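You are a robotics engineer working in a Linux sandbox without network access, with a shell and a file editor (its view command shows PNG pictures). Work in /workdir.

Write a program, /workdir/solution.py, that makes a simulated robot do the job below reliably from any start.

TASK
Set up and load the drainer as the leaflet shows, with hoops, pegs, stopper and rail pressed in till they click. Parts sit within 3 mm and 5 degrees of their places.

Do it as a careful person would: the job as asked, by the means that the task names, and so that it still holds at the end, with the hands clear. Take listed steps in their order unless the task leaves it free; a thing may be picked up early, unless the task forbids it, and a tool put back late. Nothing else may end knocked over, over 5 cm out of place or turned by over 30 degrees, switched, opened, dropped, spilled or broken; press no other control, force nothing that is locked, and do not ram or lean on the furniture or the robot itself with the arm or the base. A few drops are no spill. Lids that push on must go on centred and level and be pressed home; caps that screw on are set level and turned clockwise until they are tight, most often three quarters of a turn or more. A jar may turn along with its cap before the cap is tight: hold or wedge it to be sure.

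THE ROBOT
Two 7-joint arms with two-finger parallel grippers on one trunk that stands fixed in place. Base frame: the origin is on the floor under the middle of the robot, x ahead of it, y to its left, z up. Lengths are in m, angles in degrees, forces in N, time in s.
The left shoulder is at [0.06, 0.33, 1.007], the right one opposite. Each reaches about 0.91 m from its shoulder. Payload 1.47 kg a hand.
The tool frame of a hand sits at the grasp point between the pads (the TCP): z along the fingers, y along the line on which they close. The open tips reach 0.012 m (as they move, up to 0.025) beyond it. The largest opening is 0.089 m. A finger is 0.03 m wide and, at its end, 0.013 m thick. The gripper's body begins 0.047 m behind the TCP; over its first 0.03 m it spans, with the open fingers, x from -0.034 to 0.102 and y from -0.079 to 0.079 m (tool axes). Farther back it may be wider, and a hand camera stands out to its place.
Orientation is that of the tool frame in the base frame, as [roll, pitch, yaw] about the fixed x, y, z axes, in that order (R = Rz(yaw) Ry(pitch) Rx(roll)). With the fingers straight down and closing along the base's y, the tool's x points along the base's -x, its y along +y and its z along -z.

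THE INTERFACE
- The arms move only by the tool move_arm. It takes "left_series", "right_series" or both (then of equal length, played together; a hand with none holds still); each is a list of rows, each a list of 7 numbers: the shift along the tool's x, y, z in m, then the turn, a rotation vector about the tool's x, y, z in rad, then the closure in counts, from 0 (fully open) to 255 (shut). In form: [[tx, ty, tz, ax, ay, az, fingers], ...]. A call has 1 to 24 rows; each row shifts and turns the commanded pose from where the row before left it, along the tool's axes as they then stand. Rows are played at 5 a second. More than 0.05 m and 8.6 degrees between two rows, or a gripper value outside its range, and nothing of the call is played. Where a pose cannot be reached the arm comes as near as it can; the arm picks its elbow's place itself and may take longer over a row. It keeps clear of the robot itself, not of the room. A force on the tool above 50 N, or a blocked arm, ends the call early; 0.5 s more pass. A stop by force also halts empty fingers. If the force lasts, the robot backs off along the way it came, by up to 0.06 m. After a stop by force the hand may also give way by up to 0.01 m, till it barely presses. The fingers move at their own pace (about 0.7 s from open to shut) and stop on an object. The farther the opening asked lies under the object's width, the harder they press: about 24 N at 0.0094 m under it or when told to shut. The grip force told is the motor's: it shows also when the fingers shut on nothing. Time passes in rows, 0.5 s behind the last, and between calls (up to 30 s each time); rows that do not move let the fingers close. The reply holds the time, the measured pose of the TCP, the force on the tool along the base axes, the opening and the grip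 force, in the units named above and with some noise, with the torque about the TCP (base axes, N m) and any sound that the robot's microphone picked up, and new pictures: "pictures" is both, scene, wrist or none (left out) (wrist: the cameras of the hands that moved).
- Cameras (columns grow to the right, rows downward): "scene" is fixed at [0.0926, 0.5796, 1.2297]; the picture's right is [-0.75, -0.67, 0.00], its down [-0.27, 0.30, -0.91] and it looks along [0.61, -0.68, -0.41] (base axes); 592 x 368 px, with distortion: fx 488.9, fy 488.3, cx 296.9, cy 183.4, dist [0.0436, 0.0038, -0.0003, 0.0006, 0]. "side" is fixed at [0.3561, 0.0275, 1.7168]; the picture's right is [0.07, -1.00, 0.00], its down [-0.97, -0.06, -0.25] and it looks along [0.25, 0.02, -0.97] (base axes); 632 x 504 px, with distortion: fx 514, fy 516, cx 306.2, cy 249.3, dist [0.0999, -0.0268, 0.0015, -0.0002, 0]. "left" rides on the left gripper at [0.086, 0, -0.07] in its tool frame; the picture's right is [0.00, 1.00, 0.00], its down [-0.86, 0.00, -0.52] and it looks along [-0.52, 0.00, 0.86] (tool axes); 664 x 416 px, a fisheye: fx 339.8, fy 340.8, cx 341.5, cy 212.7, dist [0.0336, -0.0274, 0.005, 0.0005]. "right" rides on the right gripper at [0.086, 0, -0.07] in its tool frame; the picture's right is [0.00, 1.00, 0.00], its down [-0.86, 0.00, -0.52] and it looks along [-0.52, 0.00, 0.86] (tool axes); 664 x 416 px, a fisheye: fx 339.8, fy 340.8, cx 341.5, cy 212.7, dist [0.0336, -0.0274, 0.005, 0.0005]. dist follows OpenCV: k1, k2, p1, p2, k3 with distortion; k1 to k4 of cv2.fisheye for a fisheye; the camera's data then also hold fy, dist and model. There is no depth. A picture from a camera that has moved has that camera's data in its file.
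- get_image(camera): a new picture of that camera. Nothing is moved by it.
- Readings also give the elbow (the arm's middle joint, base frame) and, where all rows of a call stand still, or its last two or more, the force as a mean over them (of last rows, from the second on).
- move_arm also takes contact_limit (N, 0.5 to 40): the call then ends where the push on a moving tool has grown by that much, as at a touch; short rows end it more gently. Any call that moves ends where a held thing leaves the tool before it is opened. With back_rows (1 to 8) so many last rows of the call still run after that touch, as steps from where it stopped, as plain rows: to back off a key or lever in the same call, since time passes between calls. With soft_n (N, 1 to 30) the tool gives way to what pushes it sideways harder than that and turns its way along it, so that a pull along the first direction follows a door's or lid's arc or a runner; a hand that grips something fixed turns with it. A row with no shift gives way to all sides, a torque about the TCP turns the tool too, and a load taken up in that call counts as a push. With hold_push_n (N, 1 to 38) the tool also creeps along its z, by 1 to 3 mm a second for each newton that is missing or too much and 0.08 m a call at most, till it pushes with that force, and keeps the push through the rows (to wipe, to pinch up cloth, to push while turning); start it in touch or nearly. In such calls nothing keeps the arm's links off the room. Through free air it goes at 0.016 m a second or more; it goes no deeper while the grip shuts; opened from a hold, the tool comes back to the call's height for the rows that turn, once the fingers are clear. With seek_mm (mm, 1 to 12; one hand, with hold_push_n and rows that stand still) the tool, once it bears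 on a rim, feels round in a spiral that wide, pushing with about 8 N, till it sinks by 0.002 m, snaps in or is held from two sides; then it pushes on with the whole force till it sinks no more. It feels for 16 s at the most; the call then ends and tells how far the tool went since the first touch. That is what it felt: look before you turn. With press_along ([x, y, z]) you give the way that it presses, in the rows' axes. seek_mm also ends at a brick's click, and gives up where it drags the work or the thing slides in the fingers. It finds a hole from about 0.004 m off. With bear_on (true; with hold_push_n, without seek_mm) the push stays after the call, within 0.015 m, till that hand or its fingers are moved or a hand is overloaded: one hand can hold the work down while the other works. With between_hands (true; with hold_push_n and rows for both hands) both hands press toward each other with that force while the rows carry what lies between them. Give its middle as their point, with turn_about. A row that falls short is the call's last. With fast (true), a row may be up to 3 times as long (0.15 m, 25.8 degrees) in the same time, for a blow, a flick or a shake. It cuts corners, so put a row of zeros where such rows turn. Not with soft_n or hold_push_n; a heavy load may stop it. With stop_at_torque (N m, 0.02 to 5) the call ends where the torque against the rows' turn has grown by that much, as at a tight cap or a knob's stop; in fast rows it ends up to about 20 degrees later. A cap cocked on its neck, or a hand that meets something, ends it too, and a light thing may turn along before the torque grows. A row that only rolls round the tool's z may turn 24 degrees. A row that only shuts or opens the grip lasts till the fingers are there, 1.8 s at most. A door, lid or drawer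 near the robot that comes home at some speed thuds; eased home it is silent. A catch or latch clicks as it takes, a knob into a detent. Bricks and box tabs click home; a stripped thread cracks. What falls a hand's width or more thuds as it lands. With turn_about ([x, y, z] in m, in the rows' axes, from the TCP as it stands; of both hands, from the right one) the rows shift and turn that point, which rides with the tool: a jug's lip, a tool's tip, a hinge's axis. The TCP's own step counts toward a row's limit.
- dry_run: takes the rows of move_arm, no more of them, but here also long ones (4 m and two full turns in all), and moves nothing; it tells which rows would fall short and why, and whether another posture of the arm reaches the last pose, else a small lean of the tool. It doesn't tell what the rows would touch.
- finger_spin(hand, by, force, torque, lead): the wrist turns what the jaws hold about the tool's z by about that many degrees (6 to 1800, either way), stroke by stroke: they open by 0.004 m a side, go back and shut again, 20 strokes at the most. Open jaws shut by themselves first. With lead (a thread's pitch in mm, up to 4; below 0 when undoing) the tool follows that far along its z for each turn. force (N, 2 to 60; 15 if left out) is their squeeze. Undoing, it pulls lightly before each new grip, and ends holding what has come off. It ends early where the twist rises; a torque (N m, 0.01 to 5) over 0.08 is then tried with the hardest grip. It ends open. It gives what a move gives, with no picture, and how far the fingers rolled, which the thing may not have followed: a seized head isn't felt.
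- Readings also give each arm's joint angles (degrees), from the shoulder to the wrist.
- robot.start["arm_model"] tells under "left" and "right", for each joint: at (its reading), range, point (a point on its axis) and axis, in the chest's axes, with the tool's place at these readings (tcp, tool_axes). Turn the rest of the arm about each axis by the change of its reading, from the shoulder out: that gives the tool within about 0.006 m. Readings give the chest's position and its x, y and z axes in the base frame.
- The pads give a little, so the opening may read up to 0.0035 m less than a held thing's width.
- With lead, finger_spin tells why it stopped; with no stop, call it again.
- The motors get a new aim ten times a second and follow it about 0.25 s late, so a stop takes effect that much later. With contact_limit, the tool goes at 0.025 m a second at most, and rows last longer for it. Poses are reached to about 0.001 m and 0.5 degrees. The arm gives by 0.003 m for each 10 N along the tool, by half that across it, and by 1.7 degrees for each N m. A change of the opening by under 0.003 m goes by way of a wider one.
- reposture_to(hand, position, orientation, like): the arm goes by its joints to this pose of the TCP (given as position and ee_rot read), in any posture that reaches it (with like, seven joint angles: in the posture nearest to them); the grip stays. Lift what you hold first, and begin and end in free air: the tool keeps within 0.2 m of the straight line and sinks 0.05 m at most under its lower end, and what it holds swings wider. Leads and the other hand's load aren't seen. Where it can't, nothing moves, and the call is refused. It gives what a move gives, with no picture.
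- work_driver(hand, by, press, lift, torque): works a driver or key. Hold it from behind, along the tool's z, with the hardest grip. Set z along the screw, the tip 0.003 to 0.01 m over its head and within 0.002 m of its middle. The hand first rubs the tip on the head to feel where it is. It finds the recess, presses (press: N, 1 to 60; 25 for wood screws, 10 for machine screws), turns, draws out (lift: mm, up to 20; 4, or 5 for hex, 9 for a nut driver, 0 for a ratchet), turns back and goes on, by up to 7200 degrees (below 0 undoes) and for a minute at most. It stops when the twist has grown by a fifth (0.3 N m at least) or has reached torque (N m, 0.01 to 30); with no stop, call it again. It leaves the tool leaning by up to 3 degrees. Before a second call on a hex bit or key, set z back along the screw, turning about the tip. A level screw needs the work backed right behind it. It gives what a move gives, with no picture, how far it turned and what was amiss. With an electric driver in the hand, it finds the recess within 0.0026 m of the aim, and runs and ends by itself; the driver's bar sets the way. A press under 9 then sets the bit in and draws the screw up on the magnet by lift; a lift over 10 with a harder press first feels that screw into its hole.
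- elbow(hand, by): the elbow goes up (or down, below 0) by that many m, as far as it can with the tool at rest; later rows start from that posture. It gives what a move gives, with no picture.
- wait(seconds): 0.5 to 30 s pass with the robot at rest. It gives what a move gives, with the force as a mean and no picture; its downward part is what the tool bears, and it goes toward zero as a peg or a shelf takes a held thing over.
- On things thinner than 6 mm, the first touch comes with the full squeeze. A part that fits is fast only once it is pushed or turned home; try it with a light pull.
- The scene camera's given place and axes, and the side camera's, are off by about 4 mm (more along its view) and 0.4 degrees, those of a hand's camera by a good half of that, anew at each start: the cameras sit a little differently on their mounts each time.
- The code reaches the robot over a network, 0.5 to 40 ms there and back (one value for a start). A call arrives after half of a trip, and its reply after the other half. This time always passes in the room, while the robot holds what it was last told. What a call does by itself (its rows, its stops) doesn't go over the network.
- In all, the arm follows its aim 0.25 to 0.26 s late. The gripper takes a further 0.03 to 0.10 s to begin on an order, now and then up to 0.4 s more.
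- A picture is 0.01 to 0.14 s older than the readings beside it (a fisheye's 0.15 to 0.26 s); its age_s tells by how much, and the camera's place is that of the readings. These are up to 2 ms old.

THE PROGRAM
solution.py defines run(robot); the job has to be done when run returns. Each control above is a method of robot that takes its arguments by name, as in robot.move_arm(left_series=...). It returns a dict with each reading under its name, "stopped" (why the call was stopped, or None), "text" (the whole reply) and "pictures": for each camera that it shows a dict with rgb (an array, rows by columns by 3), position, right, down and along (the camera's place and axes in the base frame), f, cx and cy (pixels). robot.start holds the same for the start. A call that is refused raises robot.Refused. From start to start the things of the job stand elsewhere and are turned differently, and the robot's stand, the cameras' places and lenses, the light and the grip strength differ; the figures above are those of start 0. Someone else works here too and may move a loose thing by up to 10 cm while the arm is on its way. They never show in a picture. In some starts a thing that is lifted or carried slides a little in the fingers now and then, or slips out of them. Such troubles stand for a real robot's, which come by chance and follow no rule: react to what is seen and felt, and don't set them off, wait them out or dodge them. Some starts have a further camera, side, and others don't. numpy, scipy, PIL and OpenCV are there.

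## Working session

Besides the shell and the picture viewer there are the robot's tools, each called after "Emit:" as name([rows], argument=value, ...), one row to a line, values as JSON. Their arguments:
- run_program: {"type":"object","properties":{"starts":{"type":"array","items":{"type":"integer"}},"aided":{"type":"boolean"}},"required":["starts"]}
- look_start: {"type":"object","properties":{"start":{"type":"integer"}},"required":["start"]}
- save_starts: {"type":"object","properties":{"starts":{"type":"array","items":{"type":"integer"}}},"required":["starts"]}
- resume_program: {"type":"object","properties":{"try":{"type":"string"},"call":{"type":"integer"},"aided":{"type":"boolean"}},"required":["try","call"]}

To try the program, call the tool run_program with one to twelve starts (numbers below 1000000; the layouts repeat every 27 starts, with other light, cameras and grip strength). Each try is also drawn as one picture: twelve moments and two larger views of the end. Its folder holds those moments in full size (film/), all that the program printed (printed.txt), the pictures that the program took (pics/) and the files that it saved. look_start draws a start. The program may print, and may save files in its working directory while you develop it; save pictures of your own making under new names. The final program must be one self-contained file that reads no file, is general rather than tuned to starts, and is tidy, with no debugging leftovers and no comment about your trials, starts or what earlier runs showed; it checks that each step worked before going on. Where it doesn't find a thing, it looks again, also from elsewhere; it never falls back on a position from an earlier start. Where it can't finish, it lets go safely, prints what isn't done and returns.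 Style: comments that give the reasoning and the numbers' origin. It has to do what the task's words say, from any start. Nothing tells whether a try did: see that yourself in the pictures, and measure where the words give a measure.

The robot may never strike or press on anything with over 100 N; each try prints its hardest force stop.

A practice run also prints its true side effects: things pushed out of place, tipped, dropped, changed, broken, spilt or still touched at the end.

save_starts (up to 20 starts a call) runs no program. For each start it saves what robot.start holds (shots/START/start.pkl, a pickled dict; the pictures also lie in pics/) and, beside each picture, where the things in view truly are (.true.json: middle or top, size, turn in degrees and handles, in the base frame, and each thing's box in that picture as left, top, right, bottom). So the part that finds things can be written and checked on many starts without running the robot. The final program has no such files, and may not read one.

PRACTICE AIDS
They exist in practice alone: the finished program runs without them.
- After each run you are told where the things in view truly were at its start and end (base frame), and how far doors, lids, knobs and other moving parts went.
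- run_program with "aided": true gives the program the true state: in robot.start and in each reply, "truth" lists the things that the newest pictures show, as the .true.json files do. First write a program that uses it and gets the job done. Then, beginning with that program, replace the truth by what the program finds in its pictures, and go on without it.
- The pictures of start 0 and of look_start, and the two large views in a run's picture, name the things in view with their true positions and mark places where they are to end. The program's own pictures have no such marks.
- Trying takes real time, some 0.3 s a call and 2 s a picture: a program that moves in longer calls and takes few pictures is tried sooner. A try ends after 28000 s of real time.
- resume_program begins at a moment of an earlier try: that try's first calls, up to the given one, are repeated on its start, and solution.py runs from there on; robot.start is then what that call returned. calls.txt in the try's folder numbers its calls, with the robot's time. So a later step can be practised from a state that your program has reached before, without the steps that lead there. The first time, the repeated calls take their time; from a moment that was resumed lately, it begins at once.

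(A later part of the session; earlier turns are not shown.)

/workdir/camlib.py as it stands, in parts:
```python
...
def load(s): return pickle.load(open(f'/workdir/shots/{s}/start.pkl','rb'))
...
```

```bash
cd /workdir && cat lib0.py e6.py dev.py t7.py
```

```text
import numpy as np, cv2, pickle, time, os
from scipy.spatial.transform import Rotation as Rot
def unit(v): v=np.asarray(v,float); return v/np.linalg.norm(v)
def Rz(d): return Rot.from_euler('z',d,degrees=True).as_matrix()
def Ry(d): return Rot.from_euler('y',d,degrees=True).as_matrix()
def Rx(d): return Rot.from_euler('x',d,degrees=True).as_matrix()
DOWN=np.diag([1.,-1,-1])
def ori(yaw,pitch,roll=0): return Rz(yaw)@Ry(-pitch)@Rx(roll)@DOWN
CAM=np.array([0.086,0,-0.07])
class H:
    def __init__(s,robot,hand):
        s.r=robot; s.h=hand; s.upd(robot.start); s.p,s.R=s.mp.copy(),s.mR.copy(); s.g=0
    def upd(s,r):
        s.last=r
        s.mp=np.array(r[s.h+'_position']); s.mR=Rot.from_euler('xyz',r[s.h+'_ee_rot'],degrees=True).as_matrix()
        s.F=np.array(r[s.h+'_contact_force']); s.w=r[s.h+'_gripper_width']; s.q=r.get(s.h+'_joint angles')
    def rows(s,p,R,g,step=0.04,ang=8.0):
        rv=Rot.from_matrix(s.R.T@R).as_rotvec(); n=int(max(1,np.ceil(np.linalg.norm(p-s.p)/step),np.ceil(np.degrees(np.linalg.norm(rv))/ang)))
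        out=[]; Rc=s.R
        for i in range(n):
            out.append([*(Rc.T@(p-s.p)/n),*(rv/n),g]); Rc=Rc@Rot.from_rotvec(rv/n).as_matrix()
        return [[float(x) for x in r] for r in out]
    def go(s,p,R=None,g=None,step=0.04,verbose=True,**kw):
        p=np.array(p,float); R=s.R if R is None else R; s.g=s.g if g is None else g
        rows=s.rows(p,R,s.g,step)
        for i in range(0,len(rows),24):
            r=s.r.move_arm(**{s.h+'_series':rows[i:i+24]},**kw); s.upd(r)
            if r['stopped']: break
        s.p,s.R=p,R
        if verbose: print(s.h,'go',p.round(4),'err mm',((s.mp-p)*1000).round(1),'deg',np.degrees(Rot.from_matrix(s.mR@R.T).as_rotvec()).round(2),'F',s.F,'w',s.w,'q',s.q,r['stopped'],'t',r['time_s'])
        if r['stopped']: s.p,s.R=s.mp.copy(),s.mR.copy()
        return r
    def repost(s,p,R,like=None):
        kw={} if like is None else {'like':[float(x) for x in like]}
        r=s.r.reposture_to(hand=s.h,position=[float(x) for x in p],orientation=[float(x) for x in Rot.from_matrix(R).as_euler('xyz',degrees=True)],**kw)
        s.upd(r); s.p,s.R=np.array(p,float),R; print(r['text'])
    def pic(s):
        r=s.r.get_image(camera=s.h); return r
    def look(s,c,R):
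        s.go(np.array(c)-R@CAM,R); return s.pic()
def rotm(a,t):
    K=np.array([[0,-a[2],a[1]],[a[2],0,-a[0]],[-a[1],a[0],0]]); return np.eye(3)+np.sin(t)*K+(1-np.cos(t))*K@K
class Arm:
    def __init__(s,start,hand):
        m=start['arm_model'][hand]; s.at=np.radians(m['at']); s.rng=np.radians(m['range'])
        c=np.array(start['chest position']); s.pt=np.array(m['point'])+c; s.ax=np.array([unit(a) for a in m['axis']])
        s.tcp=np.array(m['tcp'])+c; s.R0=np.array(m['tool_axes']).T
    def fk(s,q):
        R=np.eye(3); t=np.zeros(3); P=[];A=[]
        for i in range(7):
            P.append(R@s.pt[i]+t); A.append(R@s.ax[i])
            r=rotm(s.ax[i],q[i]-s.at[i]); t=t+R@(s.pt[i]-r@s.pt[i]); R=R@r
        return R@s.tcp+t,R@s.R0,np.array(P),np.array(A)
    def ik(s,p,R,q,it=60):
        q=q.copy()
        for _ in range(it):
            pp,RR,P,A=s.fk(q); e=np.r_[p-pp,0.3*Rot.from_matrix(R@RR.T).as_rotvec()]
            if np.linalg.norm(e)<2e-4: break
            J=np.vstack([np.cross(A,pp-P).T,0.3*A.T]); dq=J.T@np.linalg.solve(J@J.T+1e-4*np.eye(6),e)
            q=np.clip(q+dq/max(1,np.abs(dq).max()/0.3),s.rng[:,0],s.rng[:,1])
        return q,np.linalg.norm(e)
    def best(s,p,R):
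        rng=np.random.default_rng(0); B=None
        for k in range(25):
            q0=np.radians([0,20,0,100,0,40,0])+rng.normal(size=7)*np.radians([20,10,30,10,80,50,90])*(k>0)
            q,e=s.ik(np.array(p),R,np.clip(q0,s.rng[:,0],s.rng[:,1]))
            if e>5e-4: continue
            c=(((q-s.rng.mean(1))/np.diff(s.rng).ravel()*2)**4).sum()-s.fk(q)[2][3,2]
            if B is None or c<B[0]: B=(c,q)
        return None if B is None else np.degrees(B[1])
def jump(A,p,R):
    q=Arm(A.r.start,A.h).best(p,R); assert q is not None,(p,R)
    r=A.r.reposture_to(hand=A.h,position=[float(x) for x in p],orientation=[float(x) for x in Rot.from_matrix(R).as_euler('xyz',degrees=True)],like=[float(x) for x in q])
    A.upd(r); A.p,A.R=np.array(p,float),R; print('jump',A.h,np.round(p,3),q.round(),A.q,r['stopped'],r['time_s'])
def grip(A,g,n=4,**kw):
    A.g=g; r=A.r.move_arm(**{A.h+'_series':[[0,0,0,0,0,0,g]]*n},**kw); A.upd(r); print('grip',g,'w',A.w,'gf',r[A.h+'_grasp_force'],'F',A.F,r['stopped'],r['time_s']); return r
def cnt(w): return float(np.clip(round((0.0888-w)/0.000349),0,255))
def tip(w): return 0.025-0.06+np.sqrt(0.06**2-(w/2-0.007)**2)
def extra(r): return [l for l in r['text'].split('\n') if not l.startswith(('left_','right_','chest','time_s'))]
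def tru(robot,name,cam='side'):
    r=robot.get_image(camera=cam); T=[t for t in r['truth'] if name in t['name']]
    print('TRUTH',[(t['name'],t['centre'],t.get('yaw'),t.get('tilt')) for t in T]); return T
def settle(A,p,R=None):
    r=A.go(p,R,verbose=False); A.upd(A.r.wait(seconds=0.5))
    print('settled',((A.mp-A.p)*1000).round(1),np.degrees(Rot.from_matrix(A.mR@A.R.T).as_rotvec()).round(2),A.q)
def extra(r): return [l for l in r['text'].split('\n') if not l.startswith(('left_','right_','chest','time_s')) and 'joints allow' not in l]
def servo(A,p,R=None,tol=0.0004,n=5):
    p=np.array(p,float); R=A.R if R is None else R
    A.go(p,R,verbose=False); o=[]
    for i in range(n):
        e=p-A.mp; er=Rot.from_matrix(R@A.mR.T).as_rotvec(); o.append((e*1000).round(1).tolist())
        if np.abs(e).max()<tol: break
        A.go(A.p+e,Rot.from_rotvec(er).as_matrix()@A.R,verbose=False)
    A.p,A.R=p,R
    print('servo',o,((p-A.mp)*1000).round(1))
def aim(c,t,az):
    a=unit(np.array(t)-np.array(c)); upi=np.array([np.cos(np.radians(az)),np.sin(np.radians(az)),0]); r=unit(np.cross(a,upi)); d=np.cross(a,r)
    s,k=0.5176,0.8557
    M=np.array([[0,1,0],[-k,0,-s],[-s,0,k]]).T
    R=np.stack([r,d,a],1)@M.T; R=Rot.from_matrix(R).as_matrix()
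    return np.array(c)-R@CAM,R
def run(robot):
    t0=time.time(); V=[]; T=[]
    Hs={h:H(robot,h) for h in ('left','right')}
    def keep(A,pic): V.append(dict(hand=A.h,pic=pic,p=A.mp.copy(),R=A.mR.copy(),w=A.w,q=A.q))
    for h,A in Hs.items(): keep(A,robot.start['pictures'][h])
    T+=robot.start.get('truth',[])
    Hs['right'].go([0.38,-0.40,1.08])
    for h,s in (('left',1),('right',-1)):
        A=Hs[h]
        for i,(c,t,az) in enumerate((((0.74,0.0,1.05),(0.66,0.0,0.75),-60*s),((0.54,0.05*s,1.05),(0.66,0.05*s,0.75),-10*s),((0.76,0.22*s,1.04),(0.68,0.10*s,0.75),45*s),((0.62,0.32*s,1.07),(0.66,0.28*s,0.75),0))):
            p,R=aim(c,t,az)
            if i==0: jump(A,[0.45,0.15*s,1.03],ori(0,20))
            A.go(p,R); r=A.r.move_arm(**{h+'_series':[[0]*7]*2},pictures='wrist'); A.upd(r)
            keep(A,r['pictures'][h]); T+=r.get('truth',[])
        A.go([0.38,0.40*s,1.08],ori(0,20))
    pickle.dump(dict(views=V,truth=T,start={k:v for k,v in robot.start.items() if k not in('pictures',)}),open('survey.pkl','wb'))
    print('real',time.time()-t0)
import sys,glob,pickle,time,types,os
import numpy as np, cv2
def build(extra=''):
    src=''.join(open(f).read() for f in sorted(glob.glob('/workdir/src/[0-9]_*.py')))
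    return src+extra
exec(compile(build(),'sol','exec'))
def save(name,rgb): cv2.imwrite('/workdir/v/'+name,np.ascontiguousarray(np.clip(rgb,0,255).astype(np.uint8)[...,::-1]))
class FArm:
    def __init__(s,n): s.name=n; s.mount=np.eye(4)
class FThing:
    def __init__(s,name,shape,pose_): s.name,s.shape,s.pose=name,shape,pose_
    @property
    def middle(s): return apply(s.pose,s.shape.middle)
SH={'drainer base':BASE,'brown parts board':BOARD,'saucer hoop':HOOP,'orange peg':PEG,'black drain stopper':STOPPER,'steel rail':RAIL,'hooked cutlery cup':CUP,'cup divider':DIVIDER,'saucer':SAUCER,'amber tea glass':GLASS}
KD={n:[k for k in (TRAY,PARTS_BOARD,HOOPS,PEGS,STOPPERS,RAILS,CUPS,DIVIDERS,SAUCERS,GLASSES) if k.shape is sh][0] for n,sh in SH.items()}
def true_pose(t):
    sh=SH[t['name']]; tilt=t.get('tilt',0); T=about(EZ,t['yaw'])
    if t['name']=='cup divider': T=T@about(EX,tilt)
    elif t['name']=='saucer': T=T@about(EY,tilt)
    T=shifted(T,np.array(t['centre'])-apply(T,sh.middle))
    return T
def true_things(tr):
    out=[]
    for t in tr:
        if t['name'] in SH and not any(o.name==t['name'] and np.linalg.norm(o.c-t['centre'])<0.01 for o in out):
            o=Thing(KD[t['name']],true_pose(t)); o.name=t['name']; o.c=np.array(t['centre']); o.t=t; out.append(o)
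    return out
def load_survey(f):
    d=pickle.load(open(f,'rb')); arms={h:FArm(h) for h in('left','right')}
    V=[]
    for i,v in enumerate(d['views']):
        a=arms[v['hand']]; a.pose=pose(v['R'],v['p']); c=v['pic']
        if i<2: a.mount=inverse(a.pose)@pose(spin(spin_of(np.column_stack([c[k] for k in('right','down','along')]))),c['position'])
        V.append(View(c,a,[(hand_shape(round(v['w']*1000)),a.pose)]))
    return d,arms,V
def overlay(view,found,k=2,gain=1.0):
    im=cv2.resize(np.clip(view.lens['rgb']*gain,0,255).astype(np.uint8),None,fx=k,fy=k,interpolation=cv2.INTER_CUBIC)
    for t in found:
        if t.view is not view: continue
        for p,a in zip(t.pixels,t.agreement()):
            q=np.round((p+0.5)*k-0.5).astype(int); cv2.circle(im,tuple(q),0 if k<4 else 1,(0,255,0) if a>0.5 else (255,0,255),-1)
    return im
def tile(ims,cols):
    h=max(i.shape[0] for i in ims); w=max(i.shape[1] for i in ims); rows=-(-len(ims)//cols); out=np.zeros((rows*h,cols*w,3),np.uint8)
    for n,i in enumerate(ims): out[n//cols*h:n//cols*h+i.shape[0],n%cols*w:n%cols*w+i.shape[1]]=i
    return out

def edge_stats(data,shape,round_=False):
    """data: list of traces of that shape. Displacement of each edge line, in the part's frame (mm)."""
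    from collections import defaultdict
    G=defaultdict(list)
    for t in data:
        k=np.argmax(t.strength*np.exp(-0.5*(t.offsets/1.5)**2),1); i=np.arange(len(k)); o=t.offsets[i,k]; w=(t.strength*np.exp(-0.5*(t.offsets/2.0)**2))[i,k]
        sl=t.slope@t.T[:3,:3]*MM
        for c,oo,ww,s_,tw in zip(t.chosen,o,w,sl,t.weight):
            p=shape.points[c]*1000; a=shape.along[c]
            if round_:
                r=np.hypot(*p[:2]); key=('side',round(p[2]/20)*20) if shape.smooth[c] else ('r%.1f'%r if 0 else 'r%d'%round(r),'z%.1f'%p[2]); J=[s_[:2]@p[:2]/r,s_[2]]
            else:
                ax=np.argmax(np.abs(a))
                if abs(a[ax])<0.999: continue
                oth=[j for j in range(3) if j!=ax]; key=tuple('%s%.1f'%('xyz'[j],p[j]) for j in oth); J=s_[oth]
            G[key].append((*J,oo,ww,tw))
    for key in sorted(G,key=str):
        A=np.array(G[key]); w=A[:,3]*A[:,4]
        if A[:,4].sum()<15: continue
        H=(A[:,:2].T*w)@A[:,:2]+np.eye(2)*0.02*w.sum(); x=np.linalg.solve(H,(A[:,:2].T*w)@A[:,2])
        print('   ',key,'n %d seen %.2f'%(A[:,4].sum(),w.sum()/A[:,4].sum()),x.round(2),'sd',np.sqrt(np.diag(np.linalg.inv(H))*w.sum()).round(1))
from dev import *
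np.set_printoptions(precision=2,suppress=True,linewidth=200)
def err(th,S):
    c=[t for t in S if t.kind is th.kind]; t=min(c,key=lambda t:np.linalg.norm(t.middle-th.middle))
    a=angle_between(t.pose[:3,2],th.pose[:3,2]) if th.kind.round else min(np.degrees(np.linalg.norm(spin_of(inverse(t.pose@w)@th.pose))) for w in th.kind.twins)
    return np.linalg.norm(t.middle-th.middle)*1000,a
for f in sorted(glob.glob('runs/009*/survey.pkl'))[int(sys.argv[1]):int(sys.argv[2])]:
    d,arms,V=load_survey(f); S=true_things(d['truth']); t0=time.time()
    s=Search(V[2:],(0.4,-0.6),(0.95,0.6),0.004)
    G=s.guesses(TRAY,TRAY.stances,np.arange(0.68,0.83,0.008),3); print(f[9:16],'base',np.array(s.scores),[np.round(err(Thing(TRAY,g),S)).tolist() for g in G],'%.1fs'%(time.time()-t0))
    base=Thing(TRAY,G[0])
    fit({base:doubt(5,(0.3,0.3,2))},V[2:],[],12)
    for w in (12,5): F=fit({base:doubt((3,3,3),(0.3,0.3,1))},V,[],w,list(arms.values()))
    z=base.pose[2,3]; print('   base',np.array(err(base,S)),'%.2f'%match(F),'%.1fs'%(time.time()-t0))
    G=s.guesses(PARTS_BOARD,[np.eye(4)],[z],3); print('   board',np.array(s.scores),[np.round(err(Thing(PARTS_BOARD,g),S)).tolist() for g in G],'%.1fs'%(time.time()-t0))
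    y=base.pose[1,3]; s=Search(V[2:],(0.46,y-0.42),(0.86,y+0.40),0.002)
    for k,n in ((HOOPS,3),(PEGS,2),(STOPPERS,1),(RAILS,1),(CUPS,1),(DIVIDERS,1),(SAUCERS,2),(GLASSES,2)):
        G=s.guesses(k,k.stances if k is DIVIDERS else k.stances[:1],[z,z-0.012],n+3); o=[]
        for g,sc in zip(G,s.scores):
            th=Thing(k,g); e0=err(th,S); F=fit({th:doubt(3,3)},V[2:],[base],8); e=err(th,S); o.append('%s %.2f m%.2f t%.2f (%.0f/%.0f>%.1f/%.1f)'%('*' if e[0]<3 and e[1]<5 else ' ',sc,match(F),tint(th,V[2:],[base]),*e0,*e))
        print('   %-8s'%k.name,' |'.join(o),'%.1fs'%(time.time()-t0))
```

```bash
cd /workdir && (OMP_NUM_THREADS=1 OPENBLAS_NUM_THREADS=1 python3 t7.py 2 7 > v/t7a.txt 2>&1 & OMP_NUM_THREADS=1 OPENBLAS_NUM_THREADS=1 python3 t7.py 7 12 > v/t7b.txt 2>&1 ; wait); cut -c1-215 v/t7a.txt v/t7b.txt
```

```text
start33 base [0.77 0.48 0.45] [[1.0, 3.0], [72.0, 171.0], [57.0, 92.0]] 11.6s
   base [0.52 0.23] 0.83 14.3s
   board [0.54 0.38 0.35] [[5.0, 0.0], [61.0, 1.0], [142.0, 0.0]] 15.5s
   hoop     * 0.59 m0.72 t0.75 (1/5>0.3/1.0) |* 0.56 m0.70 t0.74 (1/5>0.4/0.3) |* 0.53 m0.70 t0.74 (2/5>0.2/0.6) |  0.30 m0.15 t0.58 (320/37>318.7/36.3) |  0.23 m0.35 t0.40 (28/90>22.9/89.5) |  0.22 m0.36 t0.25 (257
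   peg      * 0.45 m0.81 t0.52 (5/0>0.6/0.6) |* 0.40 m0.77 t0.42 (5/0>0.3/0.3) |  0.17 m0.57 t0.33 (275/0>272.8/1.5) |  0.11 m0.50 t0.13 (322/0>318.4/5.2) |  0.11 m0.38 t0.16 (360/0>359.7/1.8) 21.4s
   stopper  * 0.30 m0.77 t0.31 (2/0>0.4/0.9) |  0.17 m0.71 t0.00 (228/0>228.0/0.4) |  0.16 m0.00 t0.00 (282/0>283.5/0.8) |  0.15 m0.00 t0.00 (290/0>289.6/1.4) 21.9s
   rail     * 0.62 m0.78 t0.60 (1/0>0.6/0.3) |  0.37 m0.15 t0.80 (192/39>190.2/37.8) |  0.29 m0.27 t0.51 (320/11>315.0/9.5) |  0.24 m0.25 t0.48 (279/6>277.8/4.2) 25.6s
   cup        0.40 m0.38 t0.71 (14/3>9.7/6.4) |  0.37 m0.33 t0.71 (24/177>18.9/177.1) |  0.37 m0.42 t0.72 (11/3>5.3/6.9) |  0.36 m0.36 t0.75 (17/177>13.9/175.7) 29.3s
   divider  * 0.73 m0.86 t0.80 (1/0>0.4/1.8) |  0.34 m0.31 t0.66 (19/177>22.9/179.6) |  0.34 m0.35 t0.37 (23/177>29.8/177.5) |  0.31 m0.56 t0.36 (191/153>193.7/153.7) 33.2s
   saucer   * 0.24 m0.70 t0.22 (2/1>1.1/0.6) |* 0.22 m0.68 t0.19 (0/1>1.1/0.4) |  0.17 m0.30 t0.14 (555/10>554.1/7.0) |  0.17 m0.30 t0.19 (561/147>559.1/149.7) |  0.16 m0.28 t0.15 (554/10>553.6/7.9) 36.4s
   glass    * 0.39 m0.68 t0.62 (2/0>0.5/0.6) |* 0.37 m0.72 t0.57 (1/0>0.6/0.6) |  0.16 m0.22 t0.38 (530/0>529.7/3.9) |  0.14 m0.24 t0.29 (519/0>517.4/2.6) |  0.12 m0.27 t0.38 (562/0>564.2/1.6) 36.9s
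start35 base [0.81 0.5  0.45] [[3.0, 1.0], [71.0, 171.0], [64.0, 92.0]] 12.0s
   base [0.85 0.13] 0.84 14.3s
   board [0.62 0.41 0.36] [[3.0, 0.0], [67.0, 1.0], [139.0, 2.0]] 15.2s
   hoop     * 0.61 m0.72 t0.77 (1/5>0.4/0.2) |* 0.56 m0.73 t0.76 (2/5>0.3/0.7) |* 0.55 m0.72 t0.77 (1/5>0.4/0.2) |  0.25 m0.44 t0.26 (255/5>257.4/2.4) |  0.25 m0.44 t0.23 (247/5>244.9/3.4) |  0.24 m0.45 t0.24 (262/5
   peg      * 0.47 m0.78 t0.50 (2/0>0.5/0.7) |* 0.41 m0.77 t0.49 (2/0>0.6/0.8) |  0.13 m0.55 t0.26 (273/0>271.8/7.4) |  0.10 m0.41 t0.14 (396/0>398.4/1.3) |  0.10 m0.44 t0.17 (364/0>364.4/1.1) 20.4s
   stopper  * 0.53 m0.79 t0.58 (2/0>0.8/1.7) |  0.21 m0.00 t0.00 (242/0>244.1/0.3) |  0.19 m0.62 t0.00 (359/0>359.8/0.6) |  0.19 m0.65 t0.22 (174/0>172.6/1.5) 21.1s
   rail     * 0.64 m0.74 t0.58 (2/0>0.9/0.5) |  0.29 m0.28 t0.47 (316/6>314.9/7.0) |  0.27 m0.30 t0.59 (267/6>266.1/6.8) |  0.24 m0.29 t0.57 (347/11>344.3/8.6) 24.4s
   cup      * 0.66 m0.71 t0.63 (3/1>1.4/0.6) |  0.59 m0.60 t0.64 (13/179>11.5/179.7) |  0.36 m0.43 t0.59 (32/179>24.4/175.2) |  0.35 m0.35 t0.59 (37/7>36.2/8.0) 27.0s
   divider    0.38 m0.55 t0.38 (118/175>118.5/178.1) |  0.30 m0.37 t0.46 (461/90>457.2/88.9) |  0.27 m0.37 t0.48 (375/90>376.7/87.2) |  0.25 m0.36 t0.37 (425/175>426.1/174.5) 30.9s
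   saucer   * 0.25 m0.72 t0.21 (2/1>1.4/0.3) |* 0.23 m0.68 t0.21 (1/1>1.3/0.6) |  0.15 m0.28 t0.29 (587/5>587.8/4.4) |  0.15 m0.32 t0.27 (598/175>595.6/174.4) |  0.15 m0.23 t0.33 (584/1>581.6/2.3) 34.8s
   glass    * 0.58 m0.71 t0.85 (1/0>0.7/0.4) |* 0.49 m0.70 t0.81 (1/0>0.7/0.5) |  0.13 m0.15 t0.49 (46/0>40.1/4.0) |  0.12 m0.10 t0.49 (43/0>44.5/3.1) |  0.12 m0.12 t0.45 (46/0>42.6/6.6) 35.9s
start36 base [0.77 0.51 0.46] [[3.0, 1.0], [73.0, 171.0], [65.0, 92.0]] 16.2s
   base [0.87 0.19] 0.80 19.1s
   board [0.6  0.41 0.36] [[7.0, 1.0], [49.0, 2.0], [142.0, 0.0]] 20.6s
   hoop     * 0.61 m0.68 t0.79 (1/5>0.3/0.9) |* 0.57 m0.66 t0.77 (1/5>0.3/0.3) |* 0.56 m0.67 t0.79 (2/5>0.4/0.8) |  0.31 m0.20 t0.62 (166/58>164.7/65.2) |  0.29 m0.14 t0.64 (183/69>179.1/70.6) |  0.29 m0.17 t0.56 (1
   peg      * 0.48 m0.80 t0.63 (2/0>0.5/0.5) |* 0.43 m0.74 t0.51 (4/0>0.2/0.9) |  0.15 m0.54 t0.24 (275/0>272.9/1.4) |  0.13 m0.33 t0.18 (360/0>359.7/1.8) |  0.11 m0.29 t0.16 (393/0>394.4/3.1) 27.2s
   stopper  * 0.26 m0.65 t0.31 (2/0>0.3/0.6) |  0.19 m0.63 t0.19 (118/0>118.1/1.4) |  0.17 m0.00 t0.00 (213/0>212.3/1.3) |  0.16 m0.69 t0.00 (147/0>147.4/0.3) 28.1s
   rail     * 0.69 m0.74 t0.71 (2/0>0.8/0.2) |  0.35 m0.18 t0.74 (126/62>124.7/65.2) |  0.28 m0.25 t0.56 (321/11>315.6/10.7) |  0.25 m0.30 t0.52 (273/6>271.1/8.9) 33.2s
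   cup      * 0.71 m0.71 t0.72 (2/2>0.8/0.4) |  0.61 m0.53 t0.76 (14/178>13.1/179.7) |  0.33 m0.33 t0.78 (418/101>415.9/101.7) |  0.33 m0.20 t0.79 (228/163>228.9/161.4) 37.2s
   divider  * 0.72 m0.77 t0.86 (1/2>1.0/0.9) |  0.35 m0.49 t0.44 (131/133>133.4/132.8) |  0.33 m0.33 t0.56 (23/90>28.5/85.2) |  0.31 m0.29 t0.43 (24/176>31.9/175.1) 42.2s
   saucer   * 0.23 m0.67 t0.20 (2/1>0.9/1.7) |* 0.22 m0.66 t0.19 (0/1>1.2/0.3) |  0.21 m0.23 t0.28 (552/10>555.6/9.3) |  0.21 m0.33 t0.29 (562/147>562.5/150.5) |  0.18 m0.20 t0.36 (576/28>578.1/27.1) 46.6s
   glass    * 0.44 m0.64 t0.74 (3/0>0.5/0.8) |* 0.38 m0.69 t0.58 (4/0>0.5/0.3) |  0.11 m0.18 t0.34 (36/0>39.1/2.2) |  0.10 m0.23 t0.26 (54/0>54.8/5.8) |  0.10 m0.24 t0.29 (572/0>571.0/1.8) 47.6s
start37 base [0.63 0.42 0.41] [[1.0, 1.0], [204.0, 1.0], [227.0, 177.0]] 17.7s
   base [0.84 0.21] 0.84 21.0s
   board [0.47 0.35 0.32] [[7.0, 0.0], [61.0, 0.0], [63.0, 0.0]] 22.4s
   hoop     * 0.65 m0.67 t0.69 (3/5>0.7/1.0) |* 0.60 m0.65 t0.71 (1/5>0.4/0.6) |* 0.56 m0.74 t0.70 (1/5>0.4/0.3) |  0.31 m0.24 t0.53 (178/58>177.5/61.1) |  0.31 m0.36 t0.46 (26/90>22.7/89.0) |  0.30 m0.35 t0.57 (26/
   peg      * 0.49 m0.81 t0.64 (3/0>0.2/0.2) |* 0.47 m0.78 t0.61 (2/0>0.3/0.6) |  0.07 m0.52 t0.08 (275/0>273.1/2.7) |  0.07 m0.48 t0.00 (281/0>277.3/3.0) |  0.06 m0.32 t0.17 (26/0>28.4/0.8) 29.2s
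   stopper  * 0.50 m0.79 t0.60 (2/0>0.3/1.1) |  0.30 m0.46 t0.69 (544/0>546.0/2.4) |  0.21 m0.65 t0.23 (225/0>222.1/1.7) |  0.18 m0.38 t0.46 (489/0>489.3/1.9) 30.1s
   rail     * 0.68 m0.75 t0.76 (2/0>0.5/0.2) |  0.31 m0.20 t0.81 (119/56>120.1/60.4) |  0.26 m0.16 t0.62 (135/56>131.3/57.1) |  0.24 m0.25 t0.58 (306/84>305.3/89.1) 34.0s
   cup      * 0.62 m0.73 t0.60 (5/2>1.6/0.8) |  0.34 m0.31 t0.74 (439/133>438.7/134.4) |  0.34 m0.32 t0.73 (382/53>381.8/54.5) |  0.34 m0.37 t0.70 (294/133>295.8/136.3) 38.2s
   divider  * 0.68 m0.79 t0.84 (1/2>0.6/0.4) |  0.40 m0.48 t0.50 (128/102>129.1/104.2) |  0.28 m0.26 t0.57 (21/175>24.8/177.6) |  0.25 m0.40 t0.50 (234/29>233.4/29.4) 43.8s
   saucer   * 0.31 m0.72 t0.26 (2/1>1.8/0.8) |  0.25 m0.68 t0.24 (1/1>4.2/1.3) |  0.25 m0.25 t0.45 (586/10>584.1/7.1) |  0.16 m0.49 t0.22 (20/14>15.5/13.7) |  0.16 m0.35 t0.16 (34/24>35.4/27.7) 48.2s
   glass    * 0.51 m0.71 t0.79 (1/0>0.3/0.4) |* 0.45 m0.63 t0.86 (2/0>0.2/0.5) |  0.10 m0.12 t0.43 (49/0>49.8/1.8) |  0.10 m0.17 t0.36 (44/0>43.7/6.8) |  0.09 m0.25 t0.29 (52/0>53.1/2.6) 48.9s
start38 base [0.65 0.41 0.4 ] [[1.0, 2.0], [225.0, 180.0], [75.0, 176.0]] 16.3s
   base [0.47 0.34] 0.83 18.8s
   board [0.59 0.38 0.36] [[9.0, 1.0], [133.0, 0.0], [109.0, 0.0]] 20.1s
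   hoop     * 0.62 m0.73 t0.81 (1/5>0.4/1.0) |* 0.55 m0.67 t0.79 (1/5>0.2/0.4) |* 0.53 m0.66 t0.74 (1/5>0.4/0.3) |  0.27 m0.39 t0.32 (250/5>245.9/3.6) |  0.26 m0.40 t0.31 (264/5>265.8/4.5) |  0.25 m0.36 t0.57 (30/90
   peg      * 0.43 m0.74 t0.58 (5/0>0.5/1.5) |* 0.42 m0.73 t0.61 (3/0>0.1/0.7) |  0.15 m0.56 t0.23 (275/0>273.7/1.0) |  0.09 m0.36 t0.11 (360/0>362.5/3.2) |  0.09 m0.36 t0.11 (375/0>375.8/1.3) 26.5s
   stopper  * 0.36 m0.69 t0.49 (1/0>1.1/2.0) |  0.20 m0.00 t0.00 (338/0>338.2/0.0) |  0.18 m0.00 t0.00 (298/0>296.7/0.9) |  0.17 m0.60 t0.00 (381/0>382.5/1.0) 27.2s
   rail     * 0.69 m0.75 t0.70 (2/0>0.5/0.3) |  0.29 m0.28 t0.52 (321/11>319.8/9.7) |  0.28 m0.28 t0.63 (310/11>310.0/12.8) |  0.26 m0.26 t0.52 (273/6>273.9/5.4) 30.2s
   cup      * 0.73 m0.71 t0.72 (3/0>0.8/0.4) |  0.65 m0.59 t0.72 (14/180>13.1/180.0) |  0.34 m0.31 t0.72 (459/180>462.0/177.6) |  0.34 m0.35 t0.69 (385/174>384.1/174.4) 33.4s
   divider    0.35 m0.54 t0.45 (164/93>161.0/89.0) |  0.29 m0.38 t0.53 (428/92>429.4/85.1) |  0.23 m0.35 t0.34 (382/92>383.5/91.3) |  0.22 m0.32 t0.49 (483/90>479.1/87.1) 37.0s
   saucer   * 0.25 m0.70 t0.22 (2/1>0.6/1.1) |* 0.23 m0.68 t0.20 (3/1>1.0/0.5) |  0.18 m0.24 t0.16 (560/1>556.3/2.4) |  0.17 m0.15 t0.38 (579/33>582.6/33.2) |  0.17 m0.26 t0.18 (562/1>558.0/1.8) 40.3s
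   glass    * 0.49 m0.69 t0.81 (3/0>0.5/0.6) |* 0.48 m0.71 t0.80 (2/0>0.4/0.3) |  0.12 m0.25 t0.36 (54/0>53.3/5.5) |  0.11 m0.18 t0.48 (43/0>43.1/7.0) |  0.10 m0.18 t0.43 (37/0>37.3/1.5) 40.9s
start39 base [0.5  0.43 0.42] [[3.0, 1.0], [487.0, 98.0], [526.0, 98.0]] 14.5s
   base [1.01 0.27] 0.80 16.6s
   board [0.38 0.28 0.25] [[7.0, 0.0], [65.0, 0.0], [125.0, 1.0]] 17.7s
   hoop     * 0.53 m0.72 t0.64 (1/5>0.6/0.8) |* 0.50 m0.67 t0.63 (2/5>0.4/0.8) |* 0.50 m0.68 t0.60 (3/5>0.3/0.2) |  0.26 m0.40 t0.13 (251/5>251.2/2.5) |  0.24 m0.39 t0.29 (267/5>266.0/4.7) |  0.23 m0.35 t0.51 (29/90
   peg      * 0.53 m0.80 t0.63 (2/0>0.5/1.0) |* 0.45 m0.76 t0.57 (2/0>0.4/0.8) |  0.09 m0.55 t0.09 (275/0>273.3/1.2) |  0.09 m0.41 t0.08 (355/0>357.2/2.8) |  0.08 m0.25 t0.04 (342/0>339.7/1.6) 24.6s
   stopper  * 0.23 m0.64 t0.34 (1/0>0.5/1.2) |  0.20 m0.36 t0.52 (350/0>351.8/1.9) |  0.20 m0.28 t0.58 (343/0>343.0/0.6) |  0.19 m0.29 t0.47 (333/0>336.3/1.6) 25.4s
   rail     * 0.69 m0.75 t0.71 (2/0>0.7/0.3) |  0.35 m0.23 t0.75 (161/11>162.2/14.1) |  0.23 m0.30 t0.36 (305/0>303.0/4.1) |  0.22 m0.24 t0.40 (67/6>67.8/2.0) 28.5s
   cup      * 0.64 m0.78 t0.55 (4/3>0.4/0.4) |  0.56 m0.64 t0.61 (15/177>12.8/179.9) |  0.33 m0.33 t0.47 (36/3>33.2/1.0) |  0.32 m0.29 t0.49 (39/177>36.4/176.3) 31.5s
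   divider  * 0.63 m0.78 t0.76 (2/3>1.4/1.1) |  0.37 m0.53 t0.41 (156/170>158.6/170.1) |  0.28 m0.36 t0.66 (8/90>15.5/80.1) |  0.26 m0.39 t0.48 (260/91>256.9/91.3) 35.6s
   saucer   * 0.32 m0.66 t0.30 (1/1>1.6/0.9) |* 0.31 m0.67 t0.27 (2/1>1.3/0.1) |  0.21 m0.26 t0.26 (557/10>555.2/6.2) |  0.20 m0.42 t0.19 (24/5>23.1/5.8) |  0.19 m0.26 t0.24 (546/10>545.4/12.5) 38.2s
   glass    * 0.40 m0.70 t0.58 (3/0>0.9/0.8) |* 0.38 m0.73 t0.58 (2/0>0.7/0.1) |  0.10 m0.23 t0.28 (54/0>52.8/4.5) |  0.09 m0.14 t0.22 (49/0>51.1/5.2) |  0.08 m0.17 t0.33 (43/0>44.5/5.8) 38.8s
start40 base [0.8  0.51 0.46] [[1.0, 1.0], [71.0, 171.0], [58.0, 81.0]] 11.5s
   base [0.61 0.11] 0.83 13.7s
   board [0.55 0.41 0.32] [[4.0, 0.0], [69.0, 0.0], [165.0, 4.0]] 14.7s
   hoop     * 0.65 m0.70 t0.77 (1/5>0.5/0.3) |* 0.62 m0.70 t0.77 (1/5>0.4/0.6) |* 0.60 m0.74 t0.78 (1/5>0.4/0.3) |  0.25 m0.34 t0.22 (250/5>247.7/5.1) |  0.24 m0.33 t0.57 (27/90>30.1/87.8) |  0.23 m0.33 t0.59 (28/90
   peg      * 0.49 m0.68 t0.55 (3/0>0.7/0.7) |* 0.49 m0.73 t0.51 (3/0>1.0/0.9) |  0.11 m0.53 t0.15 (275/0>274.7/1.9) |  0.09 m0.42 t0.12 (392/0>391.8/0.1) |  0.08 m0.45 t0.12 (361/0>360.3/3.9) 20.1s
   stopper  * 0.58 m0.84 t0.58 (1/0>0.9/0.8) |  0.28 m0.69 t0.33 (169/0>169.8/0.9) |  0.22 m0.75 t0.00 (235/0>236.6/0.5) |  0.19 m0.41 t0.26 (26/0>25.0/1.9) 21.0s
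   rail     * 0.73 m0.76 t0.73 (2/0>1.1/0.2) |  0.35 m0.32 t0.71 (303/6>302.5/5.2) |  0.25 m0.26 t0.55 (264/11>264.5/11.8) |  0.24 m0.28 t0.47 (292/6>290.2/6.2) 24.6s
   cup      * 0.64 m0.77 t0.74 (4/1>1.3/0.4) |  0.54 m0.60 t0.78 (15/179>13.1/180.0) |  0.40 m0.39 t0.85 (400/95>400.9/95.0) |  0.39 m0.42 t0.76 (372/95>369.8/93.9) 27.8s
   divider    0.45 m0.79 t0.91 (14/5>4.3/2.9) |  0.36 m0.58 t0.31 (223/90>223.7/90.1) |  0.36 m0.44 t0.76 (9/90>12.9/88.2) |  0.33 m0.42 t0.62 (28/90>22.8/86.7) 32.3s
   saucer   * 0.30 m0.70 t0.26 (1/1>1.8/0.5) |* 0.25 m0.70 t0.25 (2/1>1.7/0.6) |  0.17 m0.37 t0.29 (589/179>585.7/176.7) |  0.15 m0.28 t0.33 (568/85>575.1/90.7) |  0.13 m0.29 t0.39 (570/10>572.1/8.9) 36.6s
   glass    * 0.57 m0.74 t0.83 (1/0>0.5/0.6) |* 0.47 m0.74 t0.74 (2/0>0.5/0.6) |  0.10 m0.24 t0.24 (39/0>38.9/3.9) |  0.10 m0.15 t0.39 (45/0>44.6/2.0) |  0.10 m0.14 t0.42 (40/0>40.8/4.4) 37.7s
start44 base [0.75 0.5  0.47] [[9.0, 3.0], [70.0, 171.0], [59.0, 92.0]] 16.1s
   base [0.7 0.2] 0.83 19.5s
   board [0.61 0.45 0.35] [[2.0, 0.0], [55.0, 0.0], [135.0, 0.0]] 21.0s
   hoop     * 0.65 m0.66 t0.76 (2/5>0.5/0.6) |* 0.59 m0.69 t0.79 (1/5>0.2/0.3) |* 0.59 m0.68 t0.79 (2/5>0.3/0.1) |  0.34 m0.26 t0.65 (195/26>196.1/30.9) |  0.29 m0.33 t0.54 (28/90>27.1/88.0) |  0.25 m0.35 t0.57 (27/
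   peg      * 0.48 m0.80 t0.60 (1/0>0.1/0.4) |* 0.44 m0.76 t0.53 (5/0>0.1/0.4) |  0.12 m0.55 t0.22 (275/0>273.3/4.0) |  0.10 m0.28 t0.16 (369/0>368.0/2.5) |  0.09 m0.30 t0.12 (358/0>356.7/5.1) 28.2s
   stopper  * 0.24 m0.55 t0.37 (2/0>0.3/0.8) |  0.21 m0.65 t0.21 (126/0>127.0/1.0) |  0.18 m0.00 t0.00 (141/0>138.8/0.5) |  0.18 m0.00 t0.00 (210/0>209.7/1.7) 29.3s
   rail     * 0.61 m0.75 t0.67 (2/0>0.4/0.3) |  0.35 m0.19 t0.15 (168/28>166.1/30.3) |  0.33 m0.15 t0.87 (181/34>180.7/34.2) |  0.27 m0.19 t0.70 (189/28>187.8/28.0) 33.5s
   cup      * 0.69 m0.72 t0.67 (4/1>0.8/0.7) |  0.61 m0.58 t0.69 (14/179>12.4/179.9) |  0.37 m0.30 t0.67 (23/89>24.2/89.3) |  0.33 m0.37 t0.68 (368/76>368.3/75.9) 37.7s
   divider    0.76 m0.84 t0.86 (1/3>1.7/7.1) |  0.36 m0.27 t0.59 (28/179>31.9/178.4) |  0.34 m0.30 t0.49 (23/90>28.4/86.1) |  0.34 m0.47 t0.38 (173/159>171.4/154.4) 43.3s
   saucer   * 0.24 m0.74 t0.21 (2/1>0.5/0.9) |* 0.24 m0.67 t0.22 (1/1>0.9/0.3) |  0.21 m0.21 t0.36 (579/28>579.0/27.9) |  0.20 m0.26 t0.31 (566/1>565.2/0.9) |  0.13 m0.13 t0.27 (576/33>577.4/34.7) 47.9s
   glass    * 0.53 m0.67 t0.88 (1/0>0.8/0.4) |* 0.46 m0.66 t0.80 (2/0>0.3/0.2) |  0.11 m0.24 t0.24 (577/0>578.3/4.9) |  0.11 m0.27 t0.23 (594/0>595.5/1.0) |  0.11 m0.23 t0.23 (563/0>563.6/4.9) 48.8s
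start50 base [0.67 0.43 0.43] [[3.0, 1.0], [72.0, 171.0], [514.0, 94.0]] 15.6s
   base [0.65 0.18] 0.82 18.4s
   board [0.49 0.36 0.34] [[5.0, 0.0], [65.0, 0.0], [51.0, 0.0]] 19.8s
   hoop     * 0.53 m0.69 t0.65 (2/5>0.2/0.3) |* 0.52 m0.70 t0.64 (1/5>0.4/0.3) |* 0.50 m0.74 t0.64 (1/5>0.4/0.4) |  0.24 m0.39 t0.20 (256/5>256.3/4.1) |  0.24 m0.40 t0.18 (249/5>248.4/4.0) |  0.22 m0.40 t0.22 (267/5
   peg      * 0.51 m0.66 t0.57 (3/0>2.0/2.7) |* 0.44 m0.74 t0.49 (4/0>0.8/0.8) |  0.08 m0.52 t0.11 (275/0>274.0/3.1) |  0.08 m0.38 t0.09 (391/0>390.2/1.5) |  0.07 m0.33 t0.07 (22/0>19.1/3.4) 25.6s
   stopper  * 0.39 m0.71 t0.49 (0/0>0.6/1.4) |  0.22 m0.00 t0.00 (269/0>270.6/0.5) |  0.22 m0.69 t0.28 (228/0>226.9/1.1) |  0.20 m0.42 t0.37 (238/0>236.6/2.1) 26.2s
   rail     * 0.71 m0.75 t0.65 (3/0>0.7/0.4) |  0.31 m0.29 t0.54 (306/6>304.8/6.0) |  0.29 m0.31 t0.88 (196/11>195.7/9.7) |  0.27 m0.28 t0.65 (187/6>188.7/3.9) 29.2s
   cup      * 0.60 m0.71 t0.65 (3/2>0.9/0.7) |  0.39 m0.38 t0.82 (396/37>394.1/42.6) |  0.39 m0.42 t0.75 (367/43>363.0/42.2) |  0.39 m0.37 t0.78 (428/49>433.8/45.6) 33.4s
   divider  * 0.65 m0.77 t0.92 (2/2>1.1/1.4) |  0.46 m0.46 t0.83 (5/90>1.6/89.6) |  0.41 m0.46 t0.73 (24/175>21.9/177.1) |  0.36 m0.55 t0.49 (196/167>192.5/168.8) 38.1s
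   saucer   * 0.30 m0.68 t0.29 (1/1>0.9/0.1) |* 0.25 m0.71 t0.28 (1/1>0.6/0.5) |  0.18 m0.32 t0.32 (589/179>587.0/177.6) |  0.17 m0.27 t0.35 (568/85>574.7/90.8) |  0.16 m0.24 t0.21 (534/147>533.1/150.2) 42.4s
   glass    * 0.48 m0.74 t0.71 (1/0>0.3/0.4) |* 0.44 m0.71 t0.68 (3/0>0.4/0.8) |  0.09 m0.23 t0.22 (36/0>38.2/2.6) |  0.09 m0.28 t0.18 (258/0>258.9/1.9) |  0.08 m0.23 t0.12 (209/0>206.7/4.6) 43.4s
start53 base [0.65 0.41 0.37] [[1.0, 1.0], [75.0, 171.0], [61.0, 88.0]] 15.2s
   base [0.88 0.25] 0.84 18.0s
   board [0.49 0.35 0.31] [[3.0, 3.0], [142.0, 1.0], [73.0, 1.0]] 19.1s
   hoop     * 0.51 m0.72 t0.64 (1/5>0.6/0.9) |* 0.50 m0.72 t0.66 (2/5>0.3/0.5) |* 0.46 m0.70 t0.63 (1/5>0.3/0.2) |  0.23 m0.36 t0.44 (280/79>280.9/74.7) |  0.22 m0.32 t0.48 (27/90>26.3/89.4) |  0.21 m0.36 t0.48 (28/
   peg      * 0.40 m0.81 t0.49 (3/0>0.4/0.7) |* 0.35 m0.77 t0.43 (4/0>0.4/0.3) |  0.16 m0.56 t0.32 (277/0>273.3/0.8) |  0.14 m0.38 t0.25 (363/0>363.8/2.0) |  0.13 m0.29 t0.26 (351/0>352.3/2.7) 25.4s
   stopper  * 0.46 m0.81 t0.55 (1/0>0.7/0.9) |  0.18 m0.00 t0.00 (241/0>243.3/0.9) |  0.17 m0.00 t0.00 (287/0>287.3/1.3) |  0.16 m0.63 t0.00 (319/0>321.2/0.5) 26.2s
   rail     * 0.59 m0.75 t0.58 (2/0>0.6/0.3) |  0.32 m0.20 t0.64 (191/90>194.2/85.6) |  0.27 m0.18 t0.63 (201/79>205.6/77.9) |  0.26 m0.29 t0.48 (313/11>312.9/11.4) 29.9s
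   cup      * 0.51 m0.76 t0.47 (3/2>1.5/0.6) |  0.29 m0.19 t0.58 (645/31>643.5/35.7) |  0.28 m0.19 t0.59 (642/43>641.1/38.6) |  0.27 m0.22 t0.59 (219/43>215.8/44.8) 32.6s
   divider  * 0.59 m0.77 t0.63 (2/0>1.0/1.7) |  0.35 m0.38 t0.51 (19/90>24.6/86.9) |  0.34 m0.35 t0.54 (24/90>21.8/88.1) |  0.27 m0.51 t0.32 (181/110>182.7/109.0) 36.1s
   saucer   * 0.24 m0.69 t0.21 (1/1>1.2/1.0) |* 0.22 m0.67 t0.18 (2/1>1.5/0.4) |  0.13 m0.32 t0.14 (563/147>559.7/148.9) |  0.13 m0.26 t0.09 (555/10>552.9/7.4) |  0.12 m0.21 t0.24 (606/1>604.9/3.1) 39.4s
   glass    * 0.41 m0.70 t0.66 (1/0>0.4/0.5) |* 0.34 m0.70 t0.56 (2/0>0.9/0.6) |  0.20 m0.21 t0.44 (510/0>510.9/3.2) |  0.15 m0.20 t0.46 (546/0>545.2/3.7) |  0.15 m0.30 t0.42 (562/0>560.0/2.7) 40.2s
```

View /workdir/start0/pics/000_scene.png

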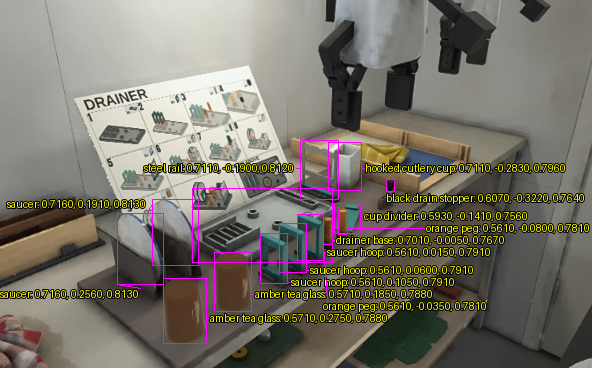

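View /workdir/start0/pics/000_side.png

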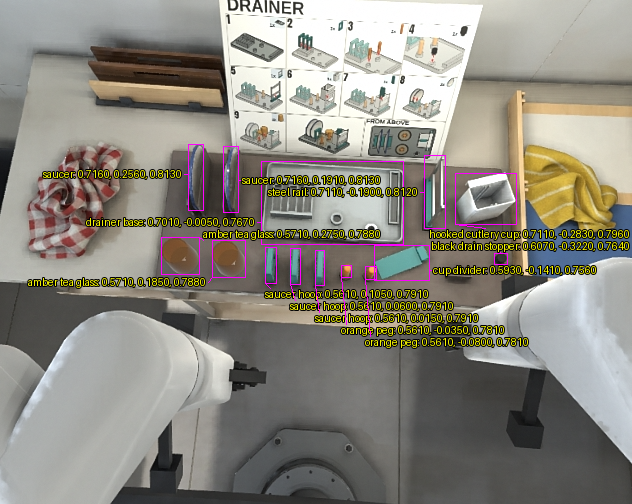

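```bash
cd /workdir && ls shots | tr '\n' ' '; ls shots/1 shots/1/pics; python3 - <<'E'
import json,glob,pickle
for s in range(27):
    T={}
    for f in glob.glob(f'shots/{s}/pics/*.true.json'):
        d=json.load(open(f))
        for t in (d if isinstance(d,list) else d['things']):
            T.setdefault(t['name'],t)
    o=[]
    y0=T['brown parts board']['centre'][1] if 'brown parts board' in T else 0
    for n in ('hooked cutlery cup','cup divider','black drain stopper'):
        t=T.get(n)
        o.append('%s'%((t['centre'][0],round(t['centre'][1]-y0,3),t['centre'][2],t.get('yaw'),t.get('tilt')),) if t else 'none')
    print(s,y0,*o)
print(T['cup divider'],T['hooked cutlery cup'], list(T))
d=pickle.load(open('shots/1/start.pkl','rb')); print(d.keys()); print(d['arm_model']['left'])
E
```

```text
0 1 10 11 12 13 14 15 16 17 18 19 2 20 21 22 23 24 25 26 3 4 5 6 7 8 9 shots/1:
pics
start.pkl

shots/1/pics:
000_left.json
000_left.png
000_left.true.json
000_right.json
000_right.png
000_right.true.json
000_scene.json
000_scene.png
000_scene.true.json
000_side.json
000_side.png
000_side.true.json
0 0 (0.711, -0.283, 0.796, 17.0, 0) (0.593, -0.141, 0.756, 25.0, 87) (0.607, -0.322, 0.764, 60.0, 0)
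1 -0.105 (0.745, -0.284, 0.796, 143.0, 0) (0.566, -0.198, 0.756, 86.0, 87) (0.615, -0.266, 0.764, 114.0, 0)
2 0.045 (0.686, -0.271, 0.796, 32.0, 0) (0.597, -0.211, 0.756, -177.0, 87) (0.635, 0.158, 0.764, -173.0, 0)
3 0.045 (0.75, -0.279, 0.796, 151.0, 0) (0.646, -0.236, 0.756, 21.0, 87) (0.604, -0.238, 0.764, 18.0, 0)
4 -0.055 (0.68, -0.265, 0.796, 119.0, 0) (0.794, -0.29, 0.756, -34.0, 86) (0.536, -0.242, 0.764, -15.0, 0)
5 -0.055 (0.623, -0.247, 0.796, -175.0, 0) (0.544, -0.273, 0.756, 55.0, 87) (0.773, -0.239, 0.764, -155.0, 0)
6 -0.005 (0.811, -0.28, 0.793, -119.0, 14) (0.566, -0.315, 0.756, -55.0, 87) (0.717, -0.291, 0.764, -118.0, 0)
7 -0.005 (0.711, -0.271, 0.796, -90.0, 0) (0.575, -0.169, 0.756, 63.0, 87) (0.631, -0.191, 0.764, -139.0, 0)
8 -0.055 (0.729, -0.239, 0.796, 89.0, 0) (0.751, -0.291, 0.756, 91.0, 87) (0.586, -0.236, 0.764, 119.0, 0)
9 -0.005 (0.662, -0.296, 0.796, 79.0, 0) (0.58, -0.163, 0.756, -156.0, 87) (0.531, -0.065, 0.764, -174.0, 0)
10 0.095 (0.653, -0.258, 0.796, 53.0, 0) (0.583, -0.168, 0.756, -151.0, 87) (0.574, -0.286, 0.764, 57.0, 0)
11 -0.005 (0.689, -0.289, 0.796, 6.0, 0) (0.652, -0.338, 0.758, 62.0, 90) (0.813, -0.266, 0.752, 165.0, 0)
12 0 (0.635, -0.267, 0.796, 113.0, 0) (0.553, -0.192, 0.756, -79.0, 87) (0.527, -0.063, 0.764, 148.0, 0)
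13 -0.105 (0.69, -0.282, 0.796, 85.0, 0) (0.524, -0.307, 0.754, 106.0, 83) (0.551, -0.213, 0.764, -32.0, 0)
14 0.095 (0.618, -0.279, 0.796, 85.0, 0) (0.592, -0.11, 0.756, -9.0, 87) (0.775, -0.303, 0.764, 156.0, 0)
15 0.045 (0.76, -0.279, 0.796, 34.0, 0) (0.601, -0.306, 0.756, -58.0, 87) (0.631, -0.19, 0.764, 9.0, 0)
16 -0.005 (0.681, -0.263, 0.796, -107.0, 0) (0.595, -0.205, 0.756, -175.0, 87) (0.591, -0.139, 0.764, 5.0, 0)
17 0.045 (0.645, -0.248, 0.796, 104.0, 0) (0.539, -0.19, 0.756, -60.0, 90) (0.528, -0.036, 0.764, 174.0, 0)
18 0.045 (0.671, -0.245, 0.796, -176.0, 0) (0.577, -0.143, 0.756, 137.0, 87) (0.603, -0.038, 0.764, 167.0, 0)
19 -0.005 (0.688, -0.266, 0.796, 81.0, 0) (0.557, -0.298, 0.756, -64.0, 87) (0.533, -0.218, 0.764, 122.0, 0)
20 -0.005 (0.776, -0.288, 0.796, -115.0, 0) (0.585, -0.196, 0.756, 83.0, 87) (0.621, -0.305, 0.764, -49.0, 0)
21 -0.005 (0.615, -0.293, 0.796, -70.0, 0) (0.614, -0.19, 0.756, -172.0, 87) (0.525, -0.088, 0.764, -109.0, 0)
22 -0.005 (0.685, -0.276, 0.796, 163.0, 0) (0.542, -0.174, 0.756, -146.0, 87) (0.621, -0.246, 0.764, 178.0, 0)
23 -0.105 (0.692, -0.275, 0.796, 137.0, 0) (0.558, -0.313, 0.756, 102.0, 87) (0.808, -0.236, 0.752, -45.0, 0)
24 -0.005 (0.71, -0.284, 0.796, -63.0, 0) (0.621, -0.283, 0.756, 60.0, 87) (0.613, -0.197, 0.764, 63.0, 0)
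25 -0.005 (0.746, -0.265, 0.796, 22.0, 0) (0.57, -0.188, 0.756, 108.0, 87) (0.64, -0.274, 0.764, -112.0, 0)
26 0 (0.667, -0.292, 0.796, -127.0, 0) (0.548, -0.273, 0.756, 16.0, 87) (0.526, -0.209, 0.764, 28.0, 0)
{'name': 'cup divider', 'centre': [0.548, -0.273, 0.756], 'size': [0.037, 0.012, 0.099], 'yaw': 16.0, 'tilt': 87, 'foot_top_z': [0.747, 0.765], 'box': [421, 306, 485, 333]} {'name': 'hooked cutlery cup', 'centre': [0.667, -0.292, 0.796], 'size': [0.057, 0.074, 0.088], 'yaw': -127.0, 'tilt': 0, 'foot_top_z': [0.752, 0.839], 'box': [449, 216, 520, 275]} ['drainer base', 'hooked cutlery cup', 'cup divider', 'saucer', 'amber tea glass', 'saucer hoop', 'orange peg', 'black drain stopper', 'steel rail']
dict_keys(['stopped', 'text', 'time_s', 'left_position', 'left_ee_rot', 'left_contact_force', 'left_torque', 'left_gripper_width', 'left_grasp_force', 'left_joint angles', 'left_elbow', 'right_position', 'right_ee_rot', 'right_contact_force', 'right_torque', 'right_gripper_width', 'right_grasp_force', 'right_joint angles', 'right_elbow', 'chest position', 'chest axes', 'pictures', 'arm_model'])
{'at': [60.32, -19.1, -20.69, 113.52, -6.67, 84.46, -138.67], 'range': [[-175.0, 175.0], [-116.0, 118.0], [-175.0, 175.0], [-3.0, 181.0], [-175.0, 175.0], [-95.0, 178.0], [-175.0, 175.0]], 'point': [[0.06, 0.33, 0.0], [0.06, 0.33, 0.0], [0.0125, 0.4133, 0.2769], [0.0516, 0.3822, 0.2929], [0.3191, 0.1589, 0.3365], [0.3191, 0.1589, 0.3365], [0.3762, 0.1087, 0.2395]], 'axis': [[0.0, 0.0, -1.0], [0.8688, 0.4951, 0.0], [0.162, -0.2844, -0.9449], [0.6475, 0.7533, -0.1157], [-0.7474, 0.6573, 0.0964], [0.6604, 0.7509, 0.0], [-0.0001, 0.0, 1.0]], 'slides': [False, False, False, False, False, False, False], 'tcp': [0.3762, 0.1087, 0.0897], 'tool_axes': [[-1.0, 0.0, -0.0001], [0.0, 1.0, 0.0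], [0.0001, 0.0, -1.0]]}
```

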